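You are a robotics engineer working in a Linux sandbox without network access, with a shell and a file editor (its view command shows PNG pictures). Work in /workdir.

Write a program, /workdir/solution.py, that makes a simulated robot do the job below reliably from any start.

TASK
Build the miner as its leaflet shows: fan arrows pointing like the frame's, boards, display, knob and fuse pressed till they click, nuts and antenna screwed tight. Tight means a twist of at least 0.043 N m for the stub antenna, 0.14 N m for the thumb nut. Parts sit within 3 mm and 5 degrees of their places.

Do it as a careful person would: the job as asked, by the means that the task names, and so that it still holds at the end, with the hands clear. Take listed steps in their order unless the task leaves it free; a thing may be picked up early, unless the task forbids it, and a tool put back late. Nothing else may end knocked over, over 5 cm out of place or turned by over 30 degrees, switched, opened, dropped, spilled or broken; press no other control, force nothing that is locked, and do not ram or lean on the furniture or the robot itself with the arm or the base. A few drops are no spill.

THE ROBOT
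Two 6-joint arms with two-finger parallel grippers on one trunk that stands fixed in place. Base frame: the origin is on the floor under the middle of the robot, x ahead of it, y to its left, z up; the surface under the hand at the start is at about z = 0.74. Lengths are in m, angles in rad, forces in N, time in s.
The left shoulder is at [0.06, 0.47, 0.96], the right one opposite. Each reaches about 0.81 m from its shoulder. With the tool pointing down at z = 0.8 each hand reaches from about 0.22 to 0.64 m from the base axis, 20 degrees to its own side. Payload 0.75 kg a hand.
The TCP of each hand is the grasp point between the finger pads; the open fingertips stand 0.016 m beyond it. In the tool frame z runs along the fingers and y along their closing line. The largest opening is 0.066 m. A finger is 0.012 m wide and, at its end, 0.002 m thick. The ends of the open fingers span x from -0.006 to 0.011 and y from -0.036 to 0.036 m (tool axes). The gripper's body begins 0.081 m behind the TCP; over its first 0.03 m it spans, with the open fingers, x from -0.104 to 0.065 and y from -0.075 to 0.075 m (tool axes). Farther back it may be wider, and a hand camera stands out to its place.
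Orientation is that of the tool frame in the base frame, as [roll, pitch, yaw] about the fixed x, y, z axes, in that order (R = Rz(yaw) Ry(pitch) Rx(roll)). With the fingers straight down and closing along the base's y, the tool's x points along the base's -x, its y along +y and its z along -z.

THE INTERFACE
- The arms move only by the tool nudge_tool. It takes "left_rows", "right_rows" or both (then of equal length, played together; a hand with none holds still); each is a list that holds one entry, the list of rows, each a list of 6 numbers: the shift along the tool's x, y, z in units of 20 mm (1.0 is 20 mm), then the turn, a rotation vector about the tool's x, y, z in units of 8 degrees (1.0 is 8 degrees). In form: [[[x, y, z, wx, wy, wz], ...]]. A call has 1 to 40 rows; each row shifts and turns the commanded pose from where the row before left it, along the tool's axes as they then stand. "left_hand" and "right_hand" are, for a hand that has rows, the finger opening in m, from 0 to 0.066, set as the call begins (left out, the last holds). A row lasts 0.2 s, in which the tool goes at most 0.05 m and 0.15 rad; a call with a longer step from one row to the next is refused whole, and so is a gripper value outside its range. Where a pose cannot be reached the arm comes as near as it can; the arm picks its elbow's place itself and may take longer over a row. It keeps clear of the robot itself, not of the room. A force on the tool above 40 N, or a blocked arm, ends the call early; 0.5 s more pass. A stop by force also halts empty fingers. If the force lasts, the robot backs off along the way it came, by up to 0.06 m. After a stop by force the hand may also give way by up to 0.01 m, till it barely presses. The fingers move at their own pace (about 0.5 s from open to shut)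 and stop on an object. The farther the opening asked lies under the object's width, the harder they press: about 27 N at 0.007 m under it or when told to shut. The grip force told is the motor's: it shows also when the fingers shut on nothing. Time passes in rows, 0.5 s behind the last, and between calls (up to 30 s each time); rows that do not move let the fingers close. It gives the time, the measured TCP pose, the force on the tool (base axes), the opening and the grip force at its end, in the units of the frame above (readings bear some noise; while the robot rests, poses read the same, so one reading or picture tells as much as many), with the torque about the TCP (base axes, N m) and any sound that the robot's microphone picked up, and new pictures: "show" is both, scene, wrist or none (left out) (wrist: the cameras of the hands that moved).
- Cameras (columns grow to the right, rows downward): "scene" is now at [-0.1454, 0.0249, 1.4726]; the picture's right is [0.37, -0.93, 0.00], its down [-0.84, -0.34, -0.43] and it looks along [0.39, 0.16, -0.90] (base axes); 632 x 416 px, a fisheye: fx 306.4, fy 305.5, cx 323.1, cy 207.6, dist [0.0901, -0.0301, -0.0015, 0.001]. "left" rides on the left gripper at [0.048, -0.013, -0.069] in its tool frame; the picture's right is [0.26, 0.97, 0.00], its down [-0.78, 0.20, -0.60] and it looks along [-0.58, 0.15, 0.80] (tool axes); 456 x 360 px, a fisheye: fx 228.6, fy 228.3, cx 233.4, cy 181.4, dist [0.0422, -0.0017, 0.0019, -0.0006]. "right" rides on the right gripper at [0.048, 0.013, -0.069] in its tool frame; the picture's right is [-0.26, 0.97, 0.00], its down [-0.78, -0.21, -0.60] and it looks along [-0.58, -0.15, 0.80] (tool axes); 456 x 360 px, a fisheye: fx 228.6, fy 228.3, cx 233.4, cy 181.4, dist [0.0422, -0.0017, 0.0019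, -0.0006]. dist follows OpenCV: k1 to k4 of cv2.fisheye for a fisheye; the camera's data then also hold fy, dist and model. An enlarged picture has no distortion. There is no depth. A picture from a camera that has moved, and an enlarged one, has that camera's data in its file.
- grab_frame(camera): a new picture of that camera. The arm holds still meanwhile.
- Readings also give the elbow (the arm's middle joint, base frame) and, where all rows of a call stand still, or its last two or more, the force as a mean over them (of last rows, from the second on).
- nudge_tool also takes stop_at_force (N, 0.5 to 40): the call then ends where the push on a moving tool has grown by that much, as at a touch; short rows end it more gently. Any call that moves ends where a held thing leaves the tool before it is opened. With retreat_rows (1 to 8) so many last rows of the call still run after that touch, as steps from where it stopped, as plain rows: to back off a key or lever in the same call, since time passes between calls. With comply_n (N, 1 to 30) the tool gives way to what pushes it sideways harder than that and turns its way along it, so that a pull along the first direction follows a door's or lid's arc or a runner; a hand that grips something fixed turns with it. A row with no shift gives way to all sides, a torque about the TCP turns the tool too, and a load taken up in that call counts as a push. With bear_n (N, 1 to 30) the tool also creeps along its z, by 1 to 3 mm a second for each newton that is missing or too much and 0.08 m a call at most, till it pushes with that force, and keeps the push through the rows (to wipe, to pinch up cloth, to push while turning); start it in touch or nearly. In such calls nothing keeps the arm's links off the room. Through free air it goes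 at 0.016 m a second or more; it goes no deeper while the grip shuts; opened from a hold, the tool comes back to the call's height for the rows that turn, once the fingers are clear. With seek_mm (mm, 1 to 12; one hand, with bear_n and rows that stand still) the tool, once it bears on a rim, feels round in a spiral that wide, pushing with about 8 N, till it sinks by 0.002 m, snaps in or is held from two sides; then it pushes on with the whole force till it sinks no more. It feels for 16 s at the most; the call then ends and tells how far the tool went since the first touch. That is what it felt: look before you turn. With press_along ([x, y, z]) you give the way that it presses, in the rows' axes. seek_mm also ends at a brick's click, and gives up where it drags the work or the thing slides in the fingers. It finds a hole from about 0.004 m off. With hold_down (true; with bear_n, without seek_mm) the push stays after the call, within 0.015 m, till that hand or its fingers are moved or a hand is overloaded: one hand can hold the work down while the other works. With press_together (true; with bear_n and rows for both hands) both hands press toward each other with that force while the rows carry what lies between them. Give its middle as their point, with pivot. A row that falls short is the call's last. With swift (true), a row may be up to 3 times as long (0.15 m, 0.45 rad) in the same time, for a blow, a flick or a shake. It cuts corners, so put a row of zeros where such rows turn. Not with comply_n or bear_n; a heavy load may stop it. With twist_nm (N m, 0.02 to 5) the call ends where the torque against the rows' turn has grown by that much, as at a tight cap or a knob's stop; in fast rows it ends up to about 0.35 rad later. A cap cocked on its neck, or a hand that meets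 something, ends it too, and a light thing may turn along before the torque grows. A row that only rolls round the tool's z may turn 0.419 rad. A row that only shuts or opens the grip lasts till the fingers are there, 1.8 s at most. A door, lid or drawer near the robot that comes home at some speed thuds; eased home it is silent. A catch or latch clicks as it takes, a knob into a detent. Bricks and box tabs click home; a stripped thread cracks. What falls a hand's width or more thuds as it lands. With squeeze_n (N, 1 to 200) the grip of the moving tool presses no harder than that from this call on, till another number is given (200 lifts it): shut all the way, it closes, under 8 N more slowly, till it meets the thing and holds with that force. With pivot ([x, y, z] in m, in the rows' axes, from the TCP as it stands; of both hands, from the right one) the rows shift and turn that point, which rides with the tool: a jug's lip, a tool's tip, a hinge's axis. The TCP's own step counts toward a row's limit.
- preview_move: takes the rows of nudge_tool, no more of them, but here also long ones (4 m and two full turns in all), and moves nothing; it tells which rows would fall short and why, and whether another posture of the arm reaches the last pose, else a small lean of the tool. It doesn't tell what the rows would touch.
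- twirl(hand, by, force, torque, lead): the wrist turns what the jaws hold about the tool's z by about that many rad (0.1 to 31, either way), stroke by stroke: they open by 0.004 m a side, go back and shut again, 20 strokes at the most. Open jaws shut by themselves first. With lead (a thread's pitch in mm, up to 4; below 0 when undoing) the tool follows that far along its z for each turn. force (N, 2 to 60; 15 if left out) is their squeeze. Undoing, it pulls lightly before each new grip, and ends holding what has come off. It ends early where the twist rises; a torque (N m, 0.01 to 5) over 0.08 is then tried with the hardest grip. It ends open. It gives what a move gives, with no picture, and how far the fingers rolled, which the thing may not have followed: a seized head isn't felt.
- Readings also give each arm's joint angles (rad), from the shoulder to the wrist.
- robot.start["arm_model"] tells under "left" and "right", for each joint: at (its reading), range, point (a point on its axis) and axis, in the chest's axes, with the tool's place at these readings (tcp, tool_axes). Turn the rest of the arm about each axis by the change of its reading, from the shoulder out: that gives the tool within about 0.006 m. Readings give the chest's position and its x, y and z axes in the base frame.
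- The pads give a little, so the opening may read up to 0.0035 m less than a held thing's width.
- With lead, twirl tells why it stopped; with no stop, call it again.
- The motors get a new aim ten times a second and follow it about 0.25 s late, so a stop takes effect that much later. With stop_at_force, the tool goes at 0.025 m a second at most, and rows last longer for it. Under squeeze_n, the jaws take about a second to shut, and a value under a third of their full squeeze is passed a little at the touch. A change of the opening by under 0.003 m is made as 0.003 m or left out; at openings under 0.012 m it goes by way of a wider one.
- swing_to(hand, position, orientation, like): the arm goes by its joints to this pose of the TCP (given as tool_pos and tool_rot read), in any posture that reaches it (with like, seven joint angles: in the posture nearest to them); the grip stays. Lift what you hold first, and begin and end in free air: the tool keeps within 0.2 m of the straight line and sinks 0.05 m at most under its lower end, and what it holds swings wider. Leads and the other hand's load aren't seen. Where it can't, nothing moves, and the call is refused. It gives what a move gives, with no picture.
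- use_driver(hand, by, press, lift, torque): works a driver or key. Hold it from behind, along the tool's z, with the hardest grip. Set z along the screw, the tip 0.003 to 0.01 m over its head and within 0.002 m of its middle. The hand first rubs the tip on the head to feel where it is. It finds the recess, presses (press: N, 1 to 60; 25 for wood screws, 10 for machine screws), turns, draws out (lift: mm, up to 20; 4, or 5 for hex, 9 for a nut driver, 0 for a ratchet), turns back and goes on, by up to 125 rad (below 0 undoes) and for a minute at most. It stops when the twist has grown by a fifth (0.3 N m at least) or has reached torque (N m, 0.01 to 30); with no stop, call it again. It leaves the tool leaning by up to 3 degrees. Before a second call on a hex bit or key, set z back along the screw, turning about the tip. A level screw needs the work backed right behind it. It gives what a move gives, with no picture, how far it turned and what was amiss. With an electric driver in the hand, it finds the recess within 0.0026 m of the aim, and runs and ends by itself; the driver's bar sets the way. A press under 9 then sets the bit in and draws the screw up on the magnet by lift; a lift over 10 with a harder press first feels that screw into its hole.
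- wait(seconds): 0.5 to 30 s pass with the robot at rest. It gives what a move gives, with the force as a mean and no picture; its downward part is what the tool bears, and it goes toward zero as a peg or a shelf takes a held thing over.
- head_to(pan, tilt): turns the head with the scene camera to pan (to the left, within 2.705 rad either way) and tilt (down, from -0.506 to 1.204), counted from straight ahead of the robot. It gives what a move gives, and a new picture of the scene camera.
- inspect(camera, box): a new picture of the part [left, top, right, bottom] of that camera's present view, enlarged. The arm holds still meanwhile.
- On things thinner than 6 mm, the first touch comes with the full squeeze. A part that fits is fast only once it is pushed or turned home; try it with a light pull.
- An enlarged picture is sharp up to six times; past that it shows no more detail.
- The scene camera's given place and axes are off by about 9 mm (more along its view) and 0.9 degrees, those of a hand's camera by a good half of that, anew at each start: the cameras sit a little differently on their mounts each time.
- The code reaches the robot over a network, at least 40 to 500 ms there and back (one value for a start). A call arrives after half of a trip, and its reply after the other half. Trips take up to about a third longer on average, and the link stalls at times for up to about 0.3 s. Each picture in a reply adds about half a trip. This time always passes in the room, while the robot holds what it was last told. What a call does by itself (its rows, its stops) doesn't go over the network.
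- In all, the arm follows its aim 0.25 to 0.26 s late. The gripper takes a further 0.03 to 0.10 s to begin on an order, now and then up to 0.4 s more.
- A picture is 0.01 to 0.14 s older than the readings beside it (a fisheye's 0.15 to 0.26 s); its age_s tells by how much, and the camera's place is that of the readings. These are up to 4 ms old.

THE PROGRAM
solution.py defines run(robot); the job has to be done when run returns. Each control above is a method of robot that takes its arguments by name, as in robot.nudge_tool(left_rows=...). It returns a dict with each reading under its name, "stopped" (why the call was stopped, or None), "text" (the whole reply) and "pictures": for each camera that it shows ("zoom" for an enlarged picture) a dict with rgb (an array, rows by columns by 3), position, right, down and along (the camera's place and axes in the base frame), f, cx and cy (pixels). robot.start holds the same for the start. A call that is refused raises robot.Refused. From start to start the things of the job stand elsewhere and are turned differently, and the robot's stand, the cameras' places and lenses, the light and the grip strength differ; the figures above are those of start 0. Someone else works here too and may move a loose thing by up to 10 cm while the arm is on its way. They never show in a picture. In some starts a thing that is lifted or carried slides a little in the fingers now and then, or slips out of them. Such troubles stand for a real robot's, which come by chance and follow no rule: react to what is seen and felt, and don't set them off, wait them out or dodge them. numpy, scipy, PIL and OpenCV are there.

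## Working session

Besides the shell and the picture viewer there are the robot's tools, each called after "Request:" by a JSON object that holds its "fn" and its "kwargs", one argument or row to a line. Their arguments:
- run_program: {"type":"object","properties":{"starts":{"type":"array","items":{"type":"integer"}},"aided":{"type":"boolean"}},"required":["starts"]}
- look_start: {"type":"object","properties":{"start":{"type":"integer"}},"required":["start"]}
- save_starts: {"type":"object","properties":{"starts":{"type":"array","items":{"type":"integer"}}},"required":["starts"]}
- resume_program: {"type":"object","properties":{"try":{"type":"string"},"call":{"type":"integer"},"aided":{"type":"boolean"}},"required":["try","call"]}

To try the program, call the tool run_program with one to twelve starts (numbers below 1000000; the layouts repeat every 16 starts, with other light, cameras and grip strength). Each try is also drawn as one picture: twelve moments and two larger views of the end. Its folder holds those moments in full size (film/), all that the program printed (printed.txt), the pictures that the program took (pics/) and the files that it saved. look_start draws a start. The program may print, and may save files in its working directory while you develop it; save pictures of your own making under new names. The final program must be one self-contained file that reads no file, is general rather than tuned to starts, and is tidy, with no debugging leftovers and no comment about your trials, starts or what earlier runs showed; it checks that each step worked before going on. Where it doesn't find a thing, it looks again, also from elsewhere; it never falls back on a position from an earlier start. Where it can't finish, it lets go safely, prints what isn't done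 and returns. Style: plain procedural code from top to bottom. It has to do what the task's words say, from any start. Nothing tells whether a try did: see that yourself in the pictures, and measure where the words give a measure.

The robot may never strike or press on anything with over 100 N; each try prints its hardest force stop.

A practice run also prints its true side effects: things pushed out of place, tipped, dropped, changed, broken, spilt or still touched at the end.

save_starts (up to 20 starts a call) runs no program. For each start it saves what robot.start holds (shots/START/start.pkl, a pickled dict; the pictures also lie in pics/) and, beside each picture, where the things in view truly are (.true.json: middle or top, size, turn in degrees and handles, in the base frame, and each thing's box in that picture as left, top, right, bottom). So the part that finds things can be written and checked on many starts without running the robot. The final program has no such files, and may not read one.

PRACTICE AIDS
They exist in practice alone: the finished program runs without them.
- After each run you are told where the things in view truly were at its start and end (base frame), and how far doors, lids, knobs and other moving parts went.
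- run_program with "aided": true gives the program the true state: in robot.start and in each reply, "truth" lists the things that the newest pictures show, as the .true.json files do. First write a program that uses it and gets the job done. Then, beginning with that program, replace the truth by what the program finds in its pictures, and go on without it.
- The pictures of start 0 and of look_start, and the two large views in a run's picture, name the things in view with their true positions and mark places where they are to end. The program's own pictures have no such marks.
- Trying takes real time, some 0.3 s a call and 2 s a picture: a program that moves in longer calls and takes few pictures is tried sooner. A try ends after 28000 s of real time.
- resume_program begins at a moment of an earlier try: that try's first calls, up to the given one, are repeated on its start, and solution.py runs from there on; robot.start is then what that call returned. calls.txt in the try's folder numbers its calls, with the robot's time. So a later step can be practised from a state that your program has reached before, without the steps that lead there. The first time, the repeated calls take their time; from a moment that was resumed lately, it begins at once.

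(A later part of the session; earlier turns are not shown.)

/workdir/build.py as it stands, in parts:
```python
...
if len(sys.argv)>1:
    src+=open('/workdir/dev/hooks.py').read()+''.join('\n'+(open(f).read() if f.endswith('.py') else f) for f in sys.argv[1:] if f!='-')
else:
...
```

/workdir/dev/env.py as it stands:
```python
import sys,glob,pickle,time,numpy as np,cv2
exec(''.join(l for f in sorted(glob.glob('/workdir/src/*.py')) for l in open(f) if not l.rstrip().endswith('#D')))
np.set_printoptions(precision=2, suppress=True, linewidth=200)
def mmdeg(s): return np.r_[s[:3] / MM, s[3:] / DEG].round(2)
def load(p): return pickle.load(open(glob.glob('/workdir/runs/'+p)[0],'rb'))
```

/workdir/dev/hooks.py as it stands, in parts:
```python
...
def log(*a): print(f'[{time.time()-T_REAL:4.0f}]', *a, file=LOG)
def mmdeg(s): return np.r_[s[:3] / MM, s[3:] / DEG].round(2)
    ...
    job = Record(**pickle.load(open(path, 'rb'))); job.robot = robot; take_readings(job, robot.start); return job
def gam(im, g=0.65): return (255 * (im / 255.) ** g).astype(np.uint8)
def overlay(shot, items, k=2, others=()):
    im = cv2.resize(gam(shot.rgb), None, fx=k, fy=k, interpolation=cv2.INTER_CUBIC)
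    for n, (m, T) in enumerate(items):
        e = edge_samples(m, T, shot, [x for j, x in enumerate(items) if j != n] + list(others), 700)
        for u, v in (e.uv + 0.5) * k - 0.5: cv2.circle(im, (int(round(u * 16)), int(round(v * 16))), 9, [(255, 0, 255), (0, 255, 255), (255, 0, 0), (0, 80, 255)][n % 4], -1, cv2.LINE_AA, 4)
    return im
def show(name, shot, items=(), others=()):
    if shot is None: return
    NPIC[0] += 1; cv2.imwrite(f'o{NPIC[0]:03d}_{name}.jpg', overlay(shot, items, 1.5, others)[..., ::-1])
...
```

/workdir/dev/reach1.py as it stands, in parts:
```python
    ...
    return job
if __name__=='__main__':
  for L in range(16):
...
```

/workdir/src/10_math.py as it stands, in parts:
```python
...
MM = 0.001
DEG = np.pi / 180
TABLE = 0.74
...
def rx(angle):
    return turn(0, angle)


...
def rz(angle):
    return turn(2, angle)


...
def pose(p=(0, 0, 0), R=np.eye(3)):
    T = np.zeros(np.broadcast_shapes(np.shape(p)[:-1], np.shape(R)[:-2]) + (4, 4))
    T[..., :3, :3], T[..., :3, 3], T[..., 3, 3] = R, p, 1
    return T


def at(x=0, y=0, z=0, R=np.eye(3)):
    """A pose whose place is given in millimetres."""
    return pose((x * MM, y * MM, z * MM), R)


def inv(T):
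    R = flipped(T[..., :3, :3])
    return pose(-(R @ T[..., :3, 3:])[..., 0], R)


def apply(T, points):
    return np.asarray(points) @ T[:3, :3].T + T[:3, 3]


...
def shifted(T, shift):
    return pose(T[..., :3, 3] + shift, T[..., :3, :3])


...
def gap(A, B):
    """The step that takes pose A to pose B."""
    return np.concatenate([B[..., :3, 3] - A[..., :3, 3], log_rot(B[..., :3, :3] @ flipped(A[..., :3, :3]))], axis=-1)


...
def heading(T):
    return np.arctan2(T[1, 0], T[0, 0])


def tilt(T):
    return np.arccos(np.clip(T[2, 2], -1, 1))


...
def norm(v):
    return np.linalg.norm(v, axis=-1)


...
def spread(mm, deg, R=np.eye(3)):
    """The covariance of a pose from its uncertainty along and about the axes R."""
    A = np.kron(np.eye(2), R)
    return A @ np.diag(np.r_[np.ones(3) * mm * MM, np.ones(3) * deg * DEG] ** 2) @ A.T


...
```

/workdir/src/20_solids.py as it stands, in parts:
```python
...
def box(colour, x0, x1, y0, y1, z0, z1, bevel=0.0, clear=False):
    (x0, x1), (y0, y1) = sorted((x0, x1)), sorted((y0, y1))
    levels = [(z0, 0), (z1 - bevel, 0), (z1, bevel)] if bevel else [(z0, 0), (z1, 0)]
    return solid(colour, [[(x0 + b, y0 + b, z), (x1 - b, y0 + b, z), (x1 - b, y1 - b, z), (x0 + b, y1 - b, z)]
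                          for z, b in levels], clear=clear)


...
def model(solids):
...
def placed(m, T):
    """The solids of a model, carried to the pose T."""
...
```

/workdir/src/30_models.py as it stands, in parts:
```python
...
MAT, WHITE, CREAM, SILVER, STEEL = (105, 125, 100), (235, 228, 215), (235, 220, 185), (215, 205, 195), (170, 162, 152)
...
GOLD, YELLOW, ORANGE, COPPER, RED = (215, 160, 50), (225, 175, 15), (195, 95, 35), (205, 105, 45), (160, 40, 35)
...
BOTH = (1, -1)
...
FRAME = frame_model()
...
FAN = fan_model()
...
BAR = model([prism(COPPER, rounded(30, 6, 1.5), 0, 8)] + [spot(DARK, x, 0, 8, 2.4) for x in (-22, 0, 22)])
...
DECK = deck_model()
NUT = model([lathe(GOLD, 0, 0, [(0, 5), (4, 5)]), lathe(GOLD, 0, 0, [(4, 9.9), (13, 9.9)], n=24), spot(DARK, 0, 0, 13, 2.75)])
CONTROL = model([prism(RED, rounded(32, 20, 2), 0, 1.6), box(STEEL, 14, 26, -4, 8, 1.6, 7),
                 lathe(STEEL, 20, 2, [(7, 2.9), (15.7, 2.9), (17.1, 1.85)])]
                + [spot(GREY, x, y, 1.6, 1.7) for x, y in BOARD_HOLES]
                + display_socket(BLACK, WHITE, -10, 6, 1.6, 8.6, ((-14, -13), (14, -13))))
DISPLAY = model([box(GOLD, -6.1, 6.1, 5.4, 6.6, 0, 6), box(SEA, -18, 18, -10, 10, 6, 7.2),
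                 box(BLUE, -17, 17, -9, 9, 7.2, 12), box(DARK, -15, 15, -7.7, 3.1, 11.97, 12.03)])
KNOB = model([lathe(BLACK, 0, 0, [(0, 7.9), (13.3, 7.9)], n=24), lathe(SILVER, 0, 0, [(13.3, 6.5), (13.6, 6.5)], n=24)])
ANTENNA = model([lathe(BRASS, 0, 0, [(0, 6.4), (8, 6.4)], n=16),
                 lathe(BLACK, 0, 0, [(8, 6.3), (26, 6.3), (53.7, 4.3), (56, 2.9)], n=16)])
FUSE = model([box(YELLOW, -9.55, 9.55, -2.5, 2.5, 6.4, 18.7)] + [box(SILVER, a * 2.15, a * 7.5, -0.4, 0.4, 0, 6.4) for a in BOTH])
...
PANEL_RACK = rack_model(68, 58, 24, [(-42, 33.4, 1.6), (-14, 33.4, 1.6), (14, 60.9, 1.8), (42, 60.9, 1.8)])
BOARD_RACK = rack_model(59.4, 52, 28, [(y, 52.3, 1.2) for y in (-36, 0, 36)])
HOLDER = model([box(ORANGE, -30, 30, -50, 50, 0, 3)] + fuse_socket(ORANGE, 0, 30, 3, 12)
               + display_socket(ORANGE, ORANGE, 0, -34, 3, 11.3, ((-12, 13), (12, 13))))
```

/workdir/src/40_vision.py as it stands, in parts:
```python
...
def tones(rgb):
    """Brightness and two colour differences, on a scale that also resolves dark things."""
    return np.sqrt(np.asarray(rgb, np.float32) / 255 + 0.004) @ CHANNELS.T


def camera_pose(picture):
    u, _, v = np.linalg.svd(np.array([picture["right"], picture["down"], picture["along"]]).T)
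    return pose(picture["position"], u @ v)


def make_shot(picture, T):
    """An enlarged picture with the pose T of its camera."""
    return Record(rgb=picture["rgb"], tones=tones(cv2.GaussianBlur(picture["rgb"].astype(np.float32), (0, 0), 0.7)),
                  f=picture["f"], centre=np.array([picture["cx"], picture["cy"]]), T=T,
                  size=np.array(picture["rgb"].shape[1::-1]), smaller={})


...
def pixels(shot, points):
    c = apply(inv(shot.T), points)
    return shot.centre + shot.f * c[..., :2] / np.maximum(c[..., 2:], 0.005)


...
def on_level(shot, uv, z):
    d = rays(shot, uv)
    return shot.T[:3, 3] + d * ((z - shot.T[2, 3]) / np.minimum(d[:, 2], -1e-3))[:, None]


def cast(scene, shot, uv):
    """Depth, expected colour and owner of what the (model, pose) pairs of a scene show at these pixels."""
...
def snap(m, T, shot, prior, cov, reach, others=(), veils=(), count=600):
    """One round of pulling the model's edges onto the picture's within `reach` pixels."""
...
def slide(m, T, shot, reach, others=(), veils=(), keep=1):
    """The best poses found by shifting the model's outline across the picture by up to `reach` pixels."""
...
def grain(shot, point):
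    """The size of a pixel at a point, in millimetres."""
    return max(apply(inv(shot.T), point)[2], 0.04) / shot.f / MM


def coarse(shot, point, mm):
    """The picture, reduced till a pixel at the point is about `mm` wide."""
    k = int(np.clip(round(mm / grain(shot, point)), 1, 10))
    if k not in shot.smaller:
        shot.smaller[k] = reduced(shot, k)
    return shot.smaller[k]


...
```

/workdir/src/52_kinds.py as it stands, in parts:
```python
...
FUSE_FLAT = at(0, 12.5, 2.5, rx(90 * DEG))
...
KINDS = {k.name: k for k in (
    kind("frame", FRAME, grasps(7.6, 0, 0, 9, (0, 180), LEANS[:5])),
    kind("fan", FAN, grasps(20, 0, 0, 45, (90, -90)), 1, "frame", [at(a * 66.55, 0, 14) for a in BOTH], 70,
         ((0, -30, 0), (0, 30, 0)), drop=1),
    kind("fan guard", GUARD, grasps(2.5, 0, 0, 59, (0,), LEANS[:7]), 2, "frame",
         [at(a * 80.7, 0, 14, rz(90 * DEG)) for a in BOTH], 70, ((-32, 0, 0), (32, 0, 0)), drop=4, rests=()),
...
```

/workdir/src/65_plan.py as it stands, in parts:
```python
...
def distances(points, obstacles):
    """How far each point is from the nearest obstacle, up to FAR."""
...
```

View /workdir/dev/m.jpg

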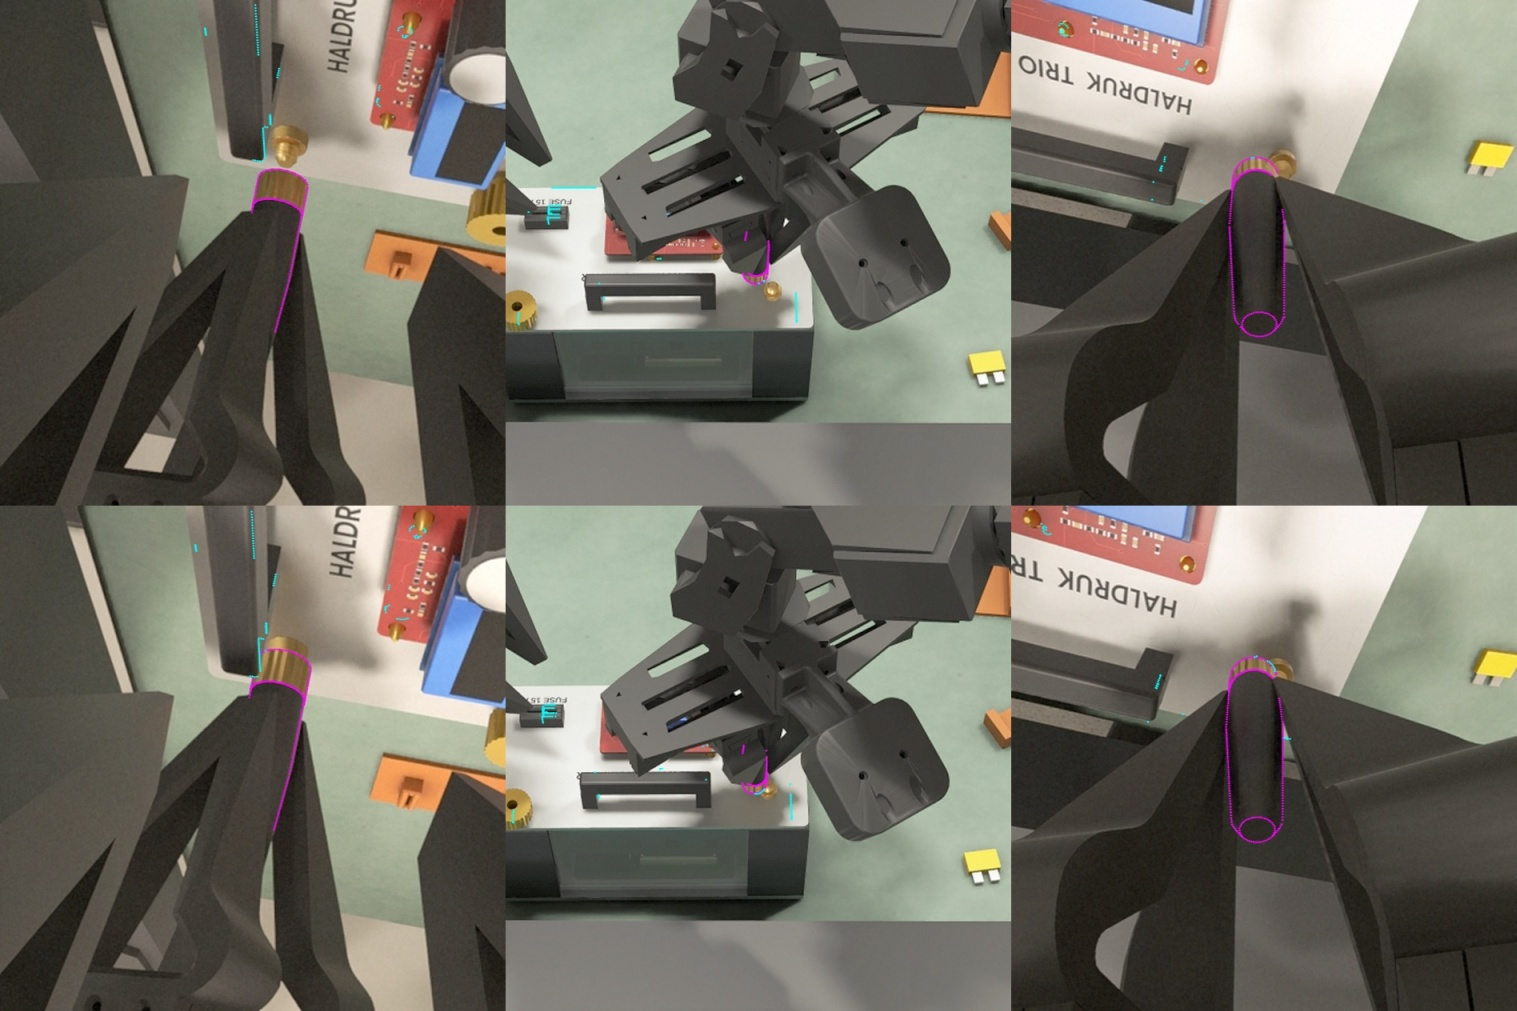

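```bash
cd /workdir; cat >> dev/env.py <<'EOF'
def old_panorama(L, F=1500.):
    d=glob.glob(f'/workdir/runs/00[67]_start{L}')[0]; ps=[pickle.load(open(d+f'/t{i}.pkl','rb'))['pictures']['zoom'] for i in range(8)]
    lo=np.min([(-p['cx']*F/p['f'],-p['cy']*F/p['f']) for p in ps],0); hi=np.max([((631-p['cx'])*F/p['f'],(631-p['cy'])*F/p['f']) for p in ps],0)
    size=(hi-lo).astype(int); out=np.zeros((size[1],size[0],3),np.uint8)
    for p in ps:
        s=F/p['f']; M=np.array([[s,0,-p['cx']*s-lo[0]],[0,s,-p['cy']*s-lo[1]]])
        cv2.warpAffine(p['rgb'],M,tuple(map(int,size)),out,cv2.INTER_LINEAR,cv2.BORDER_TRANSPARENT)
    return make_shot(dict(rgb=out,f=F,cx=-lo[0],cy=-lo[1]),camera_pose(ps[0])),ps
EOF
python3 - <<'EOF'
exec(open('/workdir/dev/env.py').read())
s,ps=old_panorama(2); print([(round(p['f']),round(p['cx']),round(p['cy'])) for p in ps], s.size)
s2,_=old_panorama(9)
cv2.imwrite('dev/m.jpg',cv2.resize(np.vstack([s.rgb[150:],s2.rgb[150:]]),None,fx=.9,fy=.9,interpolation=cv2.INTER_AREA)[...,::-1])
EOF
```

```text
[(1536, 1035, 462), (1797, 615, 478), (1797, 24, 478), (1539, -398, 465), (1250, 1020, 122), (1483, 613, 100), (1495, 21, 98), (1255, -385, 121)] [2439 1064]
```

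View /workdir/dev/m.jpg

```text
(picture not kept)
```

```bash
cd /workdir; python3 - <<'EOF'
exec(open('/workdir/dev/env.py').read())
tr=pickle.load(open('dev/truth.pkl','rb'))
print(sorted({t['name'] for L in tr for t in tr[L]}))
for n in ('deck rest','control board rest','small parts stand','build leaflet','leaflet'):
    print([ (t['centre'],t['size'],t['yaw']) for L in tr for t in tr[L] if t['name']==n][:3])
X=[]
for L in range(16):
    s,_=old_panorama(L); rgb=cv2.GaussianBlur(s.rgb.astype(np.float32),(0,0),1)
    v,u=np.mgrid[0:s.size[1]:2,0:s.size[0]:2]; uv=np.c_[u.ravel(),v.ravel()]; P=on_level(s,uv,TABLE)
    ok=(P[:,0]>.27)&(P[:,0]<.58)&(abs(P[:,1])<.6); c=rgb[uv[ok,1],uv[ok,0]]+4
    g=2*np.log(c[:,1])-np.log(c[:,0])-np.log(c[:,2]); mat=np.median(c[g>np.percentile(g,50)],0)
    c=c*MAT/mat; f=np.c_[np.log(c[:,0]/c[:,1]),np.log(c[:,2]/c[:,1]),0.35*np.log(c.max(1))]
    d=norm(f[:,:2]-np.log(np.array([105,100])/125)); print(L,mat.round(),np.percentile(d,(50,70,75,80)).round(3),np.percentile(c.max(1)[d<.05],(1,10,90,99)).round(),end=' | ')
    X.append(np.c_[f,c][d>.1][::3])
X=np.vstack(X).astype(np.float32)
_,lab,cen=cv2.kmeans(X[:,:3].copy(),26,None,(3,30,.01),2,cv2.KMEANS_PP_CENTERS); print()
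for k in np.argsort(cen[:,0]): print(cen[k,:2],np.median(X[lab.ravel()==k,3:],0).round(),(lab==k).sum())
EOF
```

```text
['case fan', 'control board', 'copper bus bar', 'display module', 'fan guard', 'hash board', 'miner frame', 'side panel', 'thumb nut', 'top deck']
[]
[]
[]
[]
[]
0 [110. 128. 105.] [0.02 0.04 0.05 0.15] [ 65.  90. 150. 156.] | 1 [ 93. 113.  95.] [0.02 0.04 0.06 0.17] [ 82. 100. 140. 149.] | 2 [103. 112.  90.] [0.02 0.04 0.11 0.19] [ 73.  98. 138. 142.] | 3 [106. 124. 103.] [0.02 0.04 0.05 0.16] [ 72.  90. 138. 144.] | 4 [142. 159. 130.] [0.02 0.04 0.04 0.06] [ 64.  89. 141. 145.] | 5 [109. 129. 110.] [0.02 0.04 0.05 0.1 ] [ 78.  99. 141. 146.] | 6 [110. 121. 102.] [0.02 0.04 0.13 0.19] [ 75.  87. 138. 148.] | 7 [117. 133. 100.] [0.02 0.04 0.05 0.17] [ 83. 106. 149. 155.] | 8 [113. 147. 125.] [0.02 0.04 0.04 0.09] [ 90. 101. 140. 146.] | 9 [102. 111.  88.] [0.02 0.04 0.1  0.18] [ 76.  88. 137. 143.] | 10 [109. 135. 114.] [0.02 0.04 0.13 0.19] [ 76.  98. 135. 140.] | 11 [110. 130. 110.] [0.02 0.04 0.05 0.15] [ 86. 101. 138. 143.] | 12 [ 97. 124. 117.] [0.02 0.03 0.04 0.13] [ 82.  91. 135. 142.] | 13 [116. 134. 115.] [0.02 0.04 0.08 0.18] [ 78.  98. 134. 140.] | 14 [133. 155. 129.] [0.03 0.05 0.06 0.15] [ 68. 112. 142. 149.] | 15 [105. 124. 109.] [0.02 0.08 0.17 0.21] [ 60. 108. 140. 144.] | 
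[-0.84 -0.18] [35. 85. 71.] 2782
[-0.82 -0.52] [34. 80. 48.] 7910
[-0.54 -0.27] [23. 40. 31.] 2330
[-0.45  0.53] [ 41.  64. 110.] 782
[-0.36 -0.26] [71. 99. 78.] 6092
[-0.15  0.09] [31. 36. 38.] 5427
[-0.05 -0.08] [28. 29. 27.] 23042
[-0.04 -0.13] [86. 89. 78.] 14052
[-0.03 -0.08] [15. 15. 14.] 9890
[-0.03 -0.1 ] [65. 67. 60.] 34982
[-0.02 -0.1 ] [43. 45. 40.] 20388
[-0.   -0.13] [126. 126. 111.] 17750
[-0.   -0.09] [211. 211. 193.] 11416
[ 0.   -0.11] [168. 168. 150.] 28202
[ 0.03 -0.3 ] [96. 92. 69.] 5976
[ 0.16 -0.68] [81. 69. 35.] 2391
[ 0.18 -1.95] [226. 192.  24.] 468
[ 0.24 -0.98] [144. 109.  41.] 3439
[ 0.24 -0.35] [55. 44. 30.] 3449
[ 0.25 -1.34] [119.  91.  25.] 1067
[ 0.37 -0.44] [131.  92.  59.] 3217
[ 0.54 -0.65] [72. 42. 22.] 4380
[ 0.62 -0.69] [176.  94.  46.] 30798
[ 0.67 -0.14] [123.  61.  54.] 2174
[ 0.71 -0.89] [81. 40. 17.] 3539
[ 1.07 -0.15] [126.  44.  38.] 2359
```

```bash
cd /workdir; python3 - <<'EOF'
import json,glob
seen={}
for f in glob.glob('shots/*/**/*.true.json',recursive=True)+glob.glob('start0/pics/*.true.json'):
    d=json.load(open(f)); d=d if isinstance(d,list) else d.get('things',d)
    for t in d: seen.setdefault(t['name'],(t['size'],t['centre']))
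for k,v in seen.items(): print(k,v)
EOF
python3 - <<'EOF'
exec(open('/workdir/dev/env.py').read())
s,_=old_panorama(2)
# rectified views at two heights
out=[]
for z in (0.002,0.012):
    X,Y=np.meshgrid(np.linspace(0.49,0.25,720),np.linspace(-0.2,-0.44,720),indexing='ij')
    uv=pixels(s,np.c_[X.ravel(),Y.ravel(),np.full(X.size,TABLE+z)]).reshape(720,720,2).astype(np.float32)
    im=cv2.remap(s.rgb,uv,None,cv2.INTER_CUBIC); im=(255*(im/255.)**.7).astype(np.uint8)
    im[::30,:]=im[::30,:]*.7; im[:,::30]=im[:,::30]*.7; out.append(im)
cv2.imwrite('dev/m.jpg',np.hstack(out)[...,::-1])
EOF
```

```text
miner frame ([0.17, 0.09, 0.092], [0.426, 0.094, 0.786])
case fan ([0.02, 0.06, 0.06], [0.433, 0.546, 0.77])
fan guard ([0.065, 0.002, 0.069], [0.434, 0.285, 0.78])
copper bus bar ([0.012, 0.06, 0.008], [0.422, -0.416, 0.744])
side panel ([0.12, 0.003, 0.077], [0.489, 0.295, 0.784])
top deck ([0.17, 0.09, 0.028], [0.372, -0.371, 0.763])
hash board ([0.103, 0.014, 0.072], [0.202, 0.307, 0.78])
thumb nut ([0.02, 0.02, 0.013], [0.492, -0.023, 0.746])
control board ([0.064, 0.04, 0.017], [0.437, -0.131, 0.75])
display module ([0.036, 0.02, 0.012], [0.63, -0.198, 0.744])
stub antenna ([0.013, 0.013, 0.056], [0.652, -0.246, 0.768])
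```

View /workdir/dev/m.jpg

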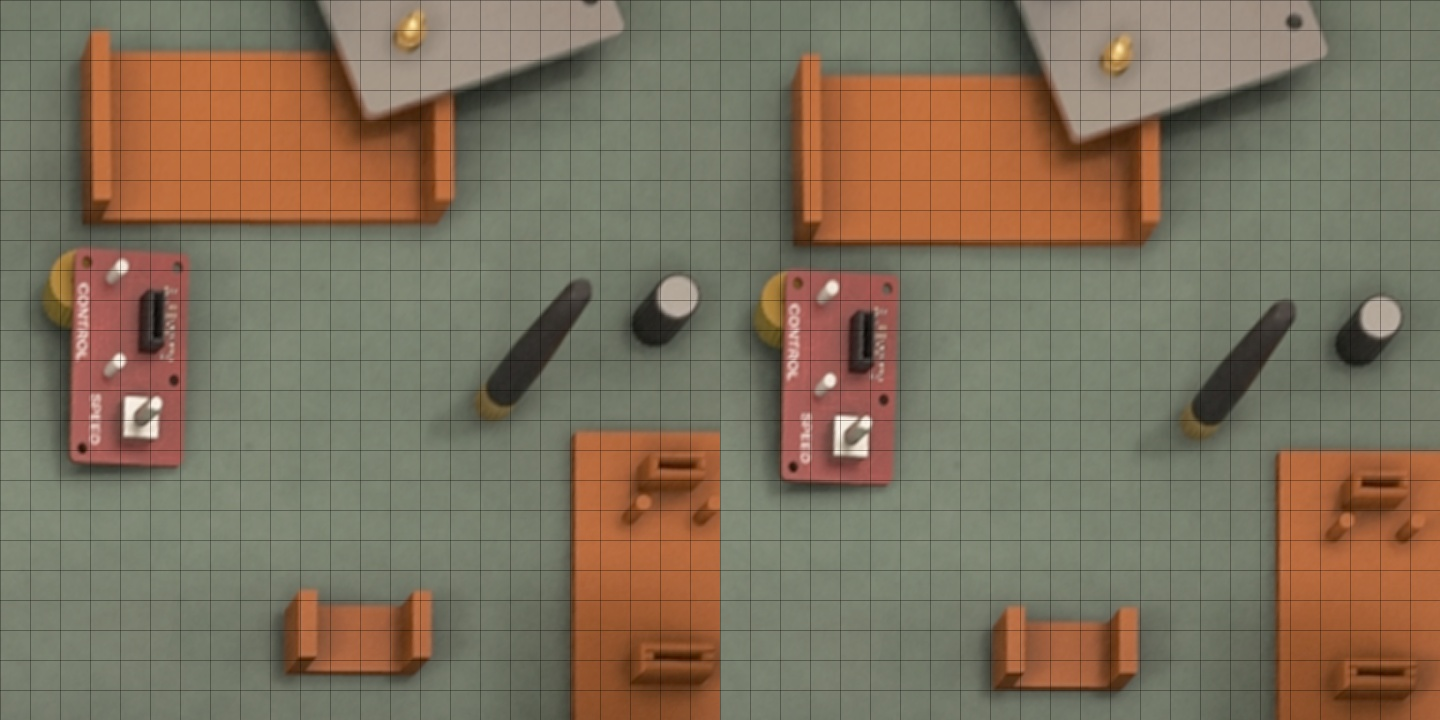

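```bash
cd /workdir; cat >> src/30_models.py <<'EOF'

def cradle_model(length, width):
    walls = [box(ORANGE, a * (length - 6), a * length, -width, width, 0, 12) for a in BOTH]
    return model(walls + [box(ORANGE, 6 - length, length - 6, -width, width, 0, 2)])


DECK_CRADLE, CONTROL_CRADLE = cradle_model(60, 28), cradle_model(22, 11)

EOF
cat > src/66_find.py <<'EOF'
# ---------------------------------------------------------------- finding things anywhere in a picture

PALETTE = {"mat": (105, 125, 100), "black": (40, 41, 40), "grey": (85, 88, 80), "white": (190, 190, 172),
           "green": (34, 80, 48), "teal": (35, 85, 71), "blue": (35, 60, 115), "gold": (144, 109, 38),
           "yellow": (226, 192, 24), "orange": (170, 90, 43), "red": (126, 50, 45)}
SHADES = list(PALETTE)
ALIKE = np.eye(len(SHADES))
for pair in (("black", "grey"), ("grey", "white"), ("green", "teal"), ("green", "black"), ("blue", "black"),
             ("gold", "yellow"), ("gold", "orange"), ("gold", "white"), ("red", "white")):
    ALIKE[SHADES.index(pair[0]), SHADES.index(pair[1])] = 0.6 if "grey" in pair or "yellow" in pair else 0.3
ALIKE = np.maximum(ALIKE, ALIKE.T)


def chroma(rgb):
    light = np.log(np.asarray(rgb, np.float32) + 4)
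    return light[..., ::2] - light[..., 1:2]


def shades(rgb):
    """The number of the palette's colour that each colour is nearest to."""
    c = chroma(rgb)
    off = np.stack([((c - chroma(colour)) ** 2).sum(-1) for colour in PALETTE.values()], axis=-1)
    off[..., 0] *= 1.6
    off[..., [1, 3]] = np.inf
    nearest, light = off.argmin(-1), rgb.max(-1)
    neutral = (nearest == 2) | ((nearest == 0) & ((light < 42) | (light > 185)))
    return np.where(neutral, 1 + (light > 58) + (light > 122), nearest).astype(np.uint8)


def sort_colours(shot):
    """Names the colour of each pixel, taking the green mat as the measure for the light."""
    rgb = cv2.GaussianBlur(shot.rgb.astype(np.float32), (0, 0), 0.9)
    uv = np.argwhere(np.ones(shot.size // 6)) * 6
    x, y, _ = on_level(shot, uv, TABLE).T
    table = rgb[tuple(uv[(x > 0.25) & (x < 0.62) & (np.abs(y) < 0.62)].T[::-1])]
    if len(table) > 100:
        greenness = -chroma(table).sum(1)
        rgb *= MAT / np.median(table[greenness >= np.percentile(greenness, 55)], axis=0).clip(10)
    shot.shades = shades(rgb)
    return shot


def cover(shot, scene, wanted=None, margin=2.5):
    """A mask of what a scene covers, or of its solids that have one of the `wanted` shades."""
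    mask = np.zeros(shot.size[::-1], np.uint8)
    for m, T in scene:
        corners = np.round(np.clip(pixels(shot, apply(T, m.corners)), -1e4, 1e4)).astype(np.int32)
        if apply(inv(shot.T) @ T, m.corners)[:, 2].min() > 0.02:
            for s, points in zip(m.solids, np.split(corners, m.first[1:])):
                if wanted is None or (not s.clear and ALIKE[shades(s.colour), wanted].max() > 0.5):
                    cv2.fillConvexPoly(mask, cv2.convexHull(points), 1)
    return cv2.dilate(mask, np.ones((2 * int(margin / grain(shot, on_level(shot, shot.size / 2, TABLE)[0])) + 1,) * 2)) > 0


def pixel_grid(shot, m, T, count, margin=0.0):
    corners = pixels(shot, apply(T, m.outline + margin * MM * np.sign(m.outline - m.middle) * (1, 1, 0)))
    low, high = np.clip(corners.min(0), 0, shot.size - 1), np.clip(corners.max(0), 0, shot.size - 1)
    step = max(1, int(np.sqrt(np.prod(high - low) / count)))
    return np.mgrid[int(low[0]):int(high[0]) + 1:step, int(low[1]):int(high[1]) + 1:step].reshape(2, -1).T


def likeness(shot, m, T, known):
    """How well the colours fit a thing, how much of it is in sight, and how much of its surroundings is mat."""
    uv = pixel_grid(shot, m, T, 5000, 10)
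    _, colour, owner = cast([(m, T), *known], shot, uv.astype(float))
    seen, own = shot.shades[uv[:, 1], uv[:, 0]], owner == 0
    expected = shades(colour[own])
    agree = [ALIKE[s, seen[own][expected == s]].mean() for s in np.unique(expected)]
    weights = np.sqrt([np.sum(expected == s) for s in np.unique(expected)])
    whole = np.sum(cast([(m, T)], shot, uv.astype(float))[2] == 0)
    return (weights @ agree / (weights.sum() + 1e-9), own.sum() / (whole + 1e-9),
            np.sum(seen[owner < 0] == 0) / (np.sum(owner < 0) + 1e-9))


def better_way_round(shot, m, poses, known):
    """Which of two poses fits better in those pixels where they would look different."""
    uv = pixel_grid(shot, m, poses[0], 12000)
    a, b = (tones(cast([(m, T), *known], shot, uv.astype(float))[1]) for T in poses)
    differ = norm(a - b) > 0.15
    if differ.sum() < 4:
        return poses[0]
    seen, change = shot.tones[uv[differ, 1], uv[differ, 0]], (a - b)[differ]
    return poses[int(np.sum((seen - seen.mean(0)) * (change - change.mean(0))) < 0)]


def seeds(shot, look, known):
    """Pixels about which there is much of a thing's colour that no known thing accounts for."""
    wanted = [SHADES.index(name) for name in look.shades]
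    mask = np.isin(shot.shades, wanted) & ~cover(shot, known, wanted)
    pixel = grain(shot, on_level(shot, shot.size / 2, TABLE)[0])
    k = max(1, int(look.patch / pixel / 8))
    small = cv2.resize(np.dstack([mask, shot.shades == 0]).astype(np.float32), None, fx=1 / k, fy=1 / k, interpolation=cv2.INTER_AREA)
    width = look.patch / pixel / k
    density, mat = cv2.GaussianBlur(small[..., 0], (0, 0), 0.4 * width), cv2.GaussianBlur(small[..., 1], (0, 0), width + 6 / pixel / k)
    peaks = np.argwhere((density >= cv2.dilate(density, np.ones((int(width) | 1,) * 2))) & (density > look.least) & (mat > 0.03))
    peaks = peaks[np.argsort(-(density * np.minimum(mat, 0.25))[tuple(peaks.T)])]
    uv = (peaks[:, ::-1] + 0.5) * k - 0.5
    x, y, _ = on_level(shot, uv, TABLE + look.anchor[2] * MM).T
    return uv[(x > 0.15) & (x < 0.8) & (np.abs(y) < 0.68)][:10]


def best_pose(shot, look, uv, known):
    """The pose of a thing that best explains the picture about a pixel, with marks for it."""
    m, place = look.model, on_level(shot, uv, TABLE + look.anchor[2] * MM)[0]
    size = norm(m.high - m.low) / MM
    small, tries = coarse(shot, place, size / 45), []
    for rest in look.rests:
        for yaw in np.arange(0, look.sweep, 15) * DEG:
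            T = pose((*place[:2], TABLE), rz(yaw)) @ at(*-np.array(look.anchor) * (1, 1, 0)) @ rest
            for score, found in slide(m, T, small, int(look.reach / grain(small, place)) + 2, known):
                ray = found[:3, 3] - shot.T[:3, 3]
                tries.append((score, shifted(found, ray * (T[2, 3] - found[2, 3]) / ray[2])))
    loose, results = spread((8, 8, 1 + look.tipping / 2), (0.5 + look.tipping, 0.5 + look.tipping, 8)), []
    for _, T in sorted(tries, key=lambda t: -t[0])[:6]:
        rough = snap(m, snap(m, T, small, T, loose, 6, known, count=300).T, small, T, loose, 4, known, count=300)
        results.append((rough.score, rough.T, T))
    best = None
    for _, T, prior in sorted(results, key=lambda r: -r[0])[:3]:
        for pixel in (size / 90, 0.3, 0.3):
            found = snap(m, T, coarse(shot, place, pixel), prior, loose, 4, known)
            T = found.T
        found.colours, found.in_sight, found.on_mat = likeness(shot, m, T, known)
        found.mark = np.sqrt(found.score * found.colours) * min(1, found.in_sight / 0.3, found.on_mat / 0.25)
        best = found if best is None or found.mark > best.mark else best
    return best


def search(shot, look, known, count):
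    """Up to `count` poses of a sort of thing in a picture whose colours have been sorted."""
    results = [best_pose(shot, look, uv, known) for uv in seeds(shot, look, known)]
    poses = []
    for found in sorted(filter(None, results), key=lambda f: -f.mark):
        log('   seen', look.name, mmdeg(gap(pose(), found.T))[:3], round(heading(found.T) / DEG), round(tilt(found.T) / DEG), np.round([found.mark, found.score, found.colours, found.in_sight, found.on_mat], 2))  #D
        inside = distances(apply(found.T, look.model.middle), known + [(look.model, T) for T in poses]) < -1 * MM
        if found.mark > look.enough and len(poses) < count and not inside:
            poses.append(found.T)
    return poses


RACKED = {"board rack": (BOARD_RACK, [("hash board", at(0, y + 0.7, 5, rx(2.8 * DEG))) for y in (-36, 0, 36)]),
          "panel rack": (PANEL_RACK, [("fan guard", at(0, y, 5)) for y in (-42, -14)] + [("side panel", at(0, y, 5)) for y in (14, 42)])}


def filled(name):
    rack, parts = RACKED[name]
    return model(rack.solids + [s for part, T in parts for s in placed(KINDS[part].model, T)])


def looks_of(name, m, names, patch, least, anchor, reach, sweep=360, rests=None, tipping=0, enough=0.55):
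    """How to find a thing: patches of the shades `names`, `patch` millimetres wide, lie within `reach` of its point `anchor`."""
    rests = rests or (KINDS[name].rests if name in KINDS else (pose(),))
    return Record(name=name, model=m, shades=names.split(), patch=patch, least=least, anchor=anchor, reach=reach, sweep=sweep,
                  rests=rests, tipping=tipping, enough=enough)


LOOKS = {look.name: look for look in (
    looks_of("frame", FRAME, "green", 60, 0.08, (0, 0, 8), 30),
    looks_of("board rack", filled("board rack"), "black", 110, 0.2, (0, 0, 45), 35),
    looks_of("panel rack", filled("panel rack"), "teal", 80, 0.04, (0, 28, 80), 20),
    looks_of("deck", DECK, "white grey", 110, 0.4, (0, 0, 8), 35, rests=(at(z=6),), tipping=7),
    looks_of("fan", FAN, "white", 45, 0.15, (0, 0, 45), 25),
    looks_of("control board", CONTROL, "red", 40, 0.15, (0, 0, 5), 14, rests=(at(z=3),), tipping=10),
    looks_of("deck cradle", DECK_CRADLE, "orange", 70, 0.15, (0, 0, 3), 40, 180),
    looks_of("holder", HOLDER, "orange", 70, 0.3, (0, 0, 4), 25),
    looks_of("control cradle", CONTROL_CRADLE, "orange", 30, 0.2, (0, 0, 5), 14, 180),
    looks_of("bus bar", BAR, "orange", 30, 0.12, (0, 0, 6), 20, 180),
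    looks_of("display", DISPLAY, "blue", 24, 0.06, (0, 0, 7), 10),
    looks_of("fuse", FUSE, "yellow", 14, 0.1, (0, 0, 4), 12, rests=(FUSE_FLAT, at(z=5.5))),
    looks_of("thumb nut", NUT, "gold", 18, 0.15, (0, 0, 9), 9, 1),
    looks_of("antenna", ANTENNA, "black", 24, 0.15, (0, 0, 28), 22, 1),
    looks_of("knob", KNOB, "black", 14, 0.15, (0, 0, 6), 12, 1))}


EOF
cat > dev/det.py <<'EOF'
import sys
exec(open('/workdir/dev/env.py').read().replace("if not l.rstrip().endswith('#D')",""))
LINES=[]
def log(*a): LINES.append(' '.join(map(str,a)))
exec(open('/workdir/dev/hooks.py').read().split('def gam(')[1].split('def show(')[0].join(['def gam(','']))
COUNT={'fan':2,'bus bar':2,'thumb nut':2}
def detect(s):
    sort_colours(s); known=[]; out=[]
    for n,look in LOOKS.items():
        for T in search(s,look,known,COUNT.get(n,1)): known.append((look.model,T)); out.append((n,T))
    return out,known
if __name__=='__main__':
    for L in map(int,sys.argv[1:]):
        t=time.time(); s,_=old_panorama(L); LINES.clear(); out,known=detect(s)
        print('LAYOUT',L,round(time.time()-t),'s missing',[n for n in LOOKS if sum(a==n for a,_ in out)<COUNT.get(n,1)])
        open(f'/tmp/det{L}.txt','w').write('\n'.join(LINES)+'\n')
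        im=overlay(s,known,1); pal=np.array(list(PALETTE.values()),np.uint8)[s.shades]
        cv2.imwrite(f'/tmp/det{L}.jpg',np.vstack([im[130:860,300:2300],pal[130:860,300:2300]])[...,::-1]); pickle.dump(out,open(f'/tmp/det{L}.pkl','wb'))
EOF
python3 dev/det.py 2; cat /tmp/det2.txt
```

```text
LAYOUT 2 16 s missing ['board rack', 'thumb nut']
   seen frame [410.56 -32.8  738.88] -93 1 [0.79 0.72 0.86 1.   0.97]
   seen board rack [329.5  696.34 740.12] -173 0 [0.12 0.06 0.24 1.   0.61]
   seen panel rack [423.51 200.37 739.9 ] -77 1 [0.74 0.73 0.75 1.   0.9 ]
   seen deck [ 536.46 -333.42  744.54] 19 4 [0.72 0.61 0.85 1.   0.83]
   seen deck [767.04 -48.09 746.41] 92 5 [0.   0.13 0.63 1.   0.  ]
   seen fan [483.43 366.86 740.45] -148 0 [0.74 0.77 0.71 1.   0.98]
   seen fan [598.25 253.92 740.28] 85 1 [0.71 0.7  0.72 1.   0.97]
   seen fan [592.06 121.43 739.87] 94 1 [0.32 0.3  0.68 1.   0.17]
   seen fan [567.29 -10.14 739.98] 153 0 [0.29 0.16 0.54 1.   0.35]
   seen fan [ 657.7  -594.    739.93] -15 0 [0.22 0.18 0.27 1.   0.34]
   seen fan [673.15 485.97 739.88] -166 0 [0.21 0.19 0.24 1.   0.35]
   seen fan [ 658.01 -208.24  740.04] -79 0 [0.13 0.17 0.54 1.   0.11]
   seen fan [776.71 135.75 739.84] 94 1 [0.02 0.33 0.69 1.   0.01]
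   seen fan [ 776.71 -183.31  739.96] 99 0 [0.   0.27 0.6  1.   0.  ]
   seen control board [ 369.17 -242.1   743.05] -179 14 [0.77 0.71 0.82 1.   0.72]
   seen control board [819.15 474.72 745.15] -2 10 [0.  0.2 0.6 1.  0. ]
   seen control board [767.48 590.5  741.37] -86 13 [0.   0.11 0.49 1.   0.  ]
   seen control board [832.85 574.78 747.43] 59 11 [0.   0.21 0.55 1.   0.  ]
   seen control board [ 601.06 -140.55  742.23] -96 4 [0.   0.28 0.51 1.   0.  ]
   seen deck cradle [ 445.49 -287.44  738.93] 91 1 [0.87 0.77 0.99 0.9  0.82]
   seen deck cradle [ 306.5  -419.5   740.01] 0 0 [0.47 0.27 0.8  1.   0.89]
   seen deck cradle [ 293.67 -355.75  739.99] 90 0 [0.29 0.2  0.42 1.   0.6 ]
   seen deck cradle [347.45 -87.23 739.98] 1 0 [0.24 0.26 0.22 0.66 0.97]
   seen holder [ 296.11 -421.39  739.38] -90 1 [0.63 0.4  0.98 1.   0.92]
   seen control cradle [ 277.22 -317.7   739.4 ] 90 0 [0.87 0.78 0.97 1.   0.92]
   seen control cradle [ 314.03 -502.75  740.01] 32 0 [0.43 0.25 0.73 1.   0.92]
   seen control cradle [301.08 -97.   740.03] 92 0 [0.42 0.26 0.66 1.   0.88]
   seen bus bar [296.22 -90.08 739.71] 92 0 [0.83 0.88 0.78 1.   0.91]
   seen bus bar [ 305.55 -502.63  739.47] 32 0 [0.81 0.83 0.8  1.   0.96]
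   seen bus bar [276.98 113.95 739.97] 13 0 [0.33 0.29 0.38 1.   0.31]
   seen bus bar [318.8  208.53 739.89] 131 0 [0.26 0.27 0.24 1.   0.45]
   seen bus bar [280.09 213.72 739.99] 26 0 [0.23 0.2  0.27 1.   0.3 ]
   seen bus bar [259.9  126.51 740.04] 49 0 [0.18 0.21 0.31 1.   0.17]
   seen bus bar [308.44 144.25 739.93] 132 0 [0.16 0.27 0.23 1.   0.16]
   seen bus bar [696.11 603.05 739.84] 131 0 [0.15 0.2  0.1  1.   0.31]
   seen bus bar [ 712.19 -559.06  740.1 ] 105 0 [0.   0.24 0.19 1.   0.  ]
   seen display [ 459.76 -163.49  737.73] 110 21 [0.69 0.63 0.74 1.   0.93]
   seen display [ 606.69 -130.07  737.85] 87 21 [0.   0.3  0.18 1.   0.  ]
   seen fuse [ 417.83 -164.48  742.37] -135 90 [0.79 0.7  0.88 1.   0.98]
   seen thumb nut [498.05  13.19 739.93] -1 0 [0.8  0.84 0.77 0.81 0.96]
   seen thumb nut [ 389.36 -223.36  739.98] -1 0 [0.45 0.51 0.41 0.94 0.87]
   seen thumb nut [292.04 215.65 739.98] 1 0 [0.32 0.25 0.39 1.   0.29]
   seen thumb nut [334.92 213.64 740.01] 1 0 [0.25 0.22 0.28 1.   0.46]
   seen thumb nut [348.92 149.06 740.02] 0 0 [0.24 0.21 0.27 1.   0.47]
   seen thumb nut [734.19 636.79 739.97] 1 0 [0.02 0.17 0.56 1.   0.01]
   seen thumb nut [258.94 196.46 740.02] 2 0 [0.   0.24 0.44 1.   0.  ]
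   seen thumb nut [722.67 617.48 740.01] 1 0 [0.   0.21 0.42 1.   0.  ]
   seen thumb nut [ 708.98 -532.83  740.03] -1 0 [0.   0.22 0.42 1.   0.  ]
   seen antenna [ 357.26 -365.78  739.72] -3 1 [0.84 0.85 0.84 1.   0.99]
   seen antenna [298.02 118.49 739.95] 0 0 [0.44 0.34 0.56 1.   0.32]
   seen antenna [242.59 105.11 740.09] 1 1 [0.38 0.32 0.46 1.   0.27]
   seen antenna [341.35 217.13 740.  ] -1 0 [0.27 0.18 0.4  1.   0.62]
   seen antenna [197.71 289.92 739.99] 0 0 [0.23 0.08 0.72 1.   0.27]
   seen antenna [197.71 289.75 740.  ] 0 0 [0.23 0.07 0.73 1.   0.28]
   seen antenna [197.71 289.72 739.99] 0 0 [0.23 0.07 0.73 1.   0.28]
   seen antenna [197.71 289.8  740.  ] 0 0 [0.23 0.07 0.72 1.   0.28]
   seen antenna [197.71 289.19 740.  ] 0 0 [0.23 0.07 0.72 1.   0.28]
   seen antenna [299.55 153.85 740.01] 0 0 [0.09 0.26 0.6  1.   0.05]
   seen knob [ 383.44 -419.52  739.97] -1 0 [0.81 0.7  0.93 1.   1.  ]
   seen knob [290.57 224.05 739.98] 4 0 [0.41 0.33 0.5  1.   0.45]
   seen knob [309.64 217.34 740.02] 0 0 [0.38 0.27 0.76 1.   0.21]
   seen knob [335.58 203.99 740.03] -1 0 [0.31 0.21 0.44 1.   0.46]
   seen knob [339.27 159.09 740.01] 1 0 [0.3  0.22 0.42 1.   0.39]
   seen knob [327.34 137.52 739.99] 0 0 [0.25 0.3  0.8  1.   0.13]
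   seen knob [253.15 198.36 740.01] -1 0 [0.03 0.29 0.41 1.   0.02]
   seen knob [253.07 120.76 739.96] 0 0 [0.   0.3  0.81 1.   0.  ]
   seen knob [290.24 129.07 739.96] 0 0 [0.   0.27 0.82 1.   0.  ]
   seen knob [302.38 142.39 740.01] 3 0 [0.   0.32 0.45 1.   0.  ]
```

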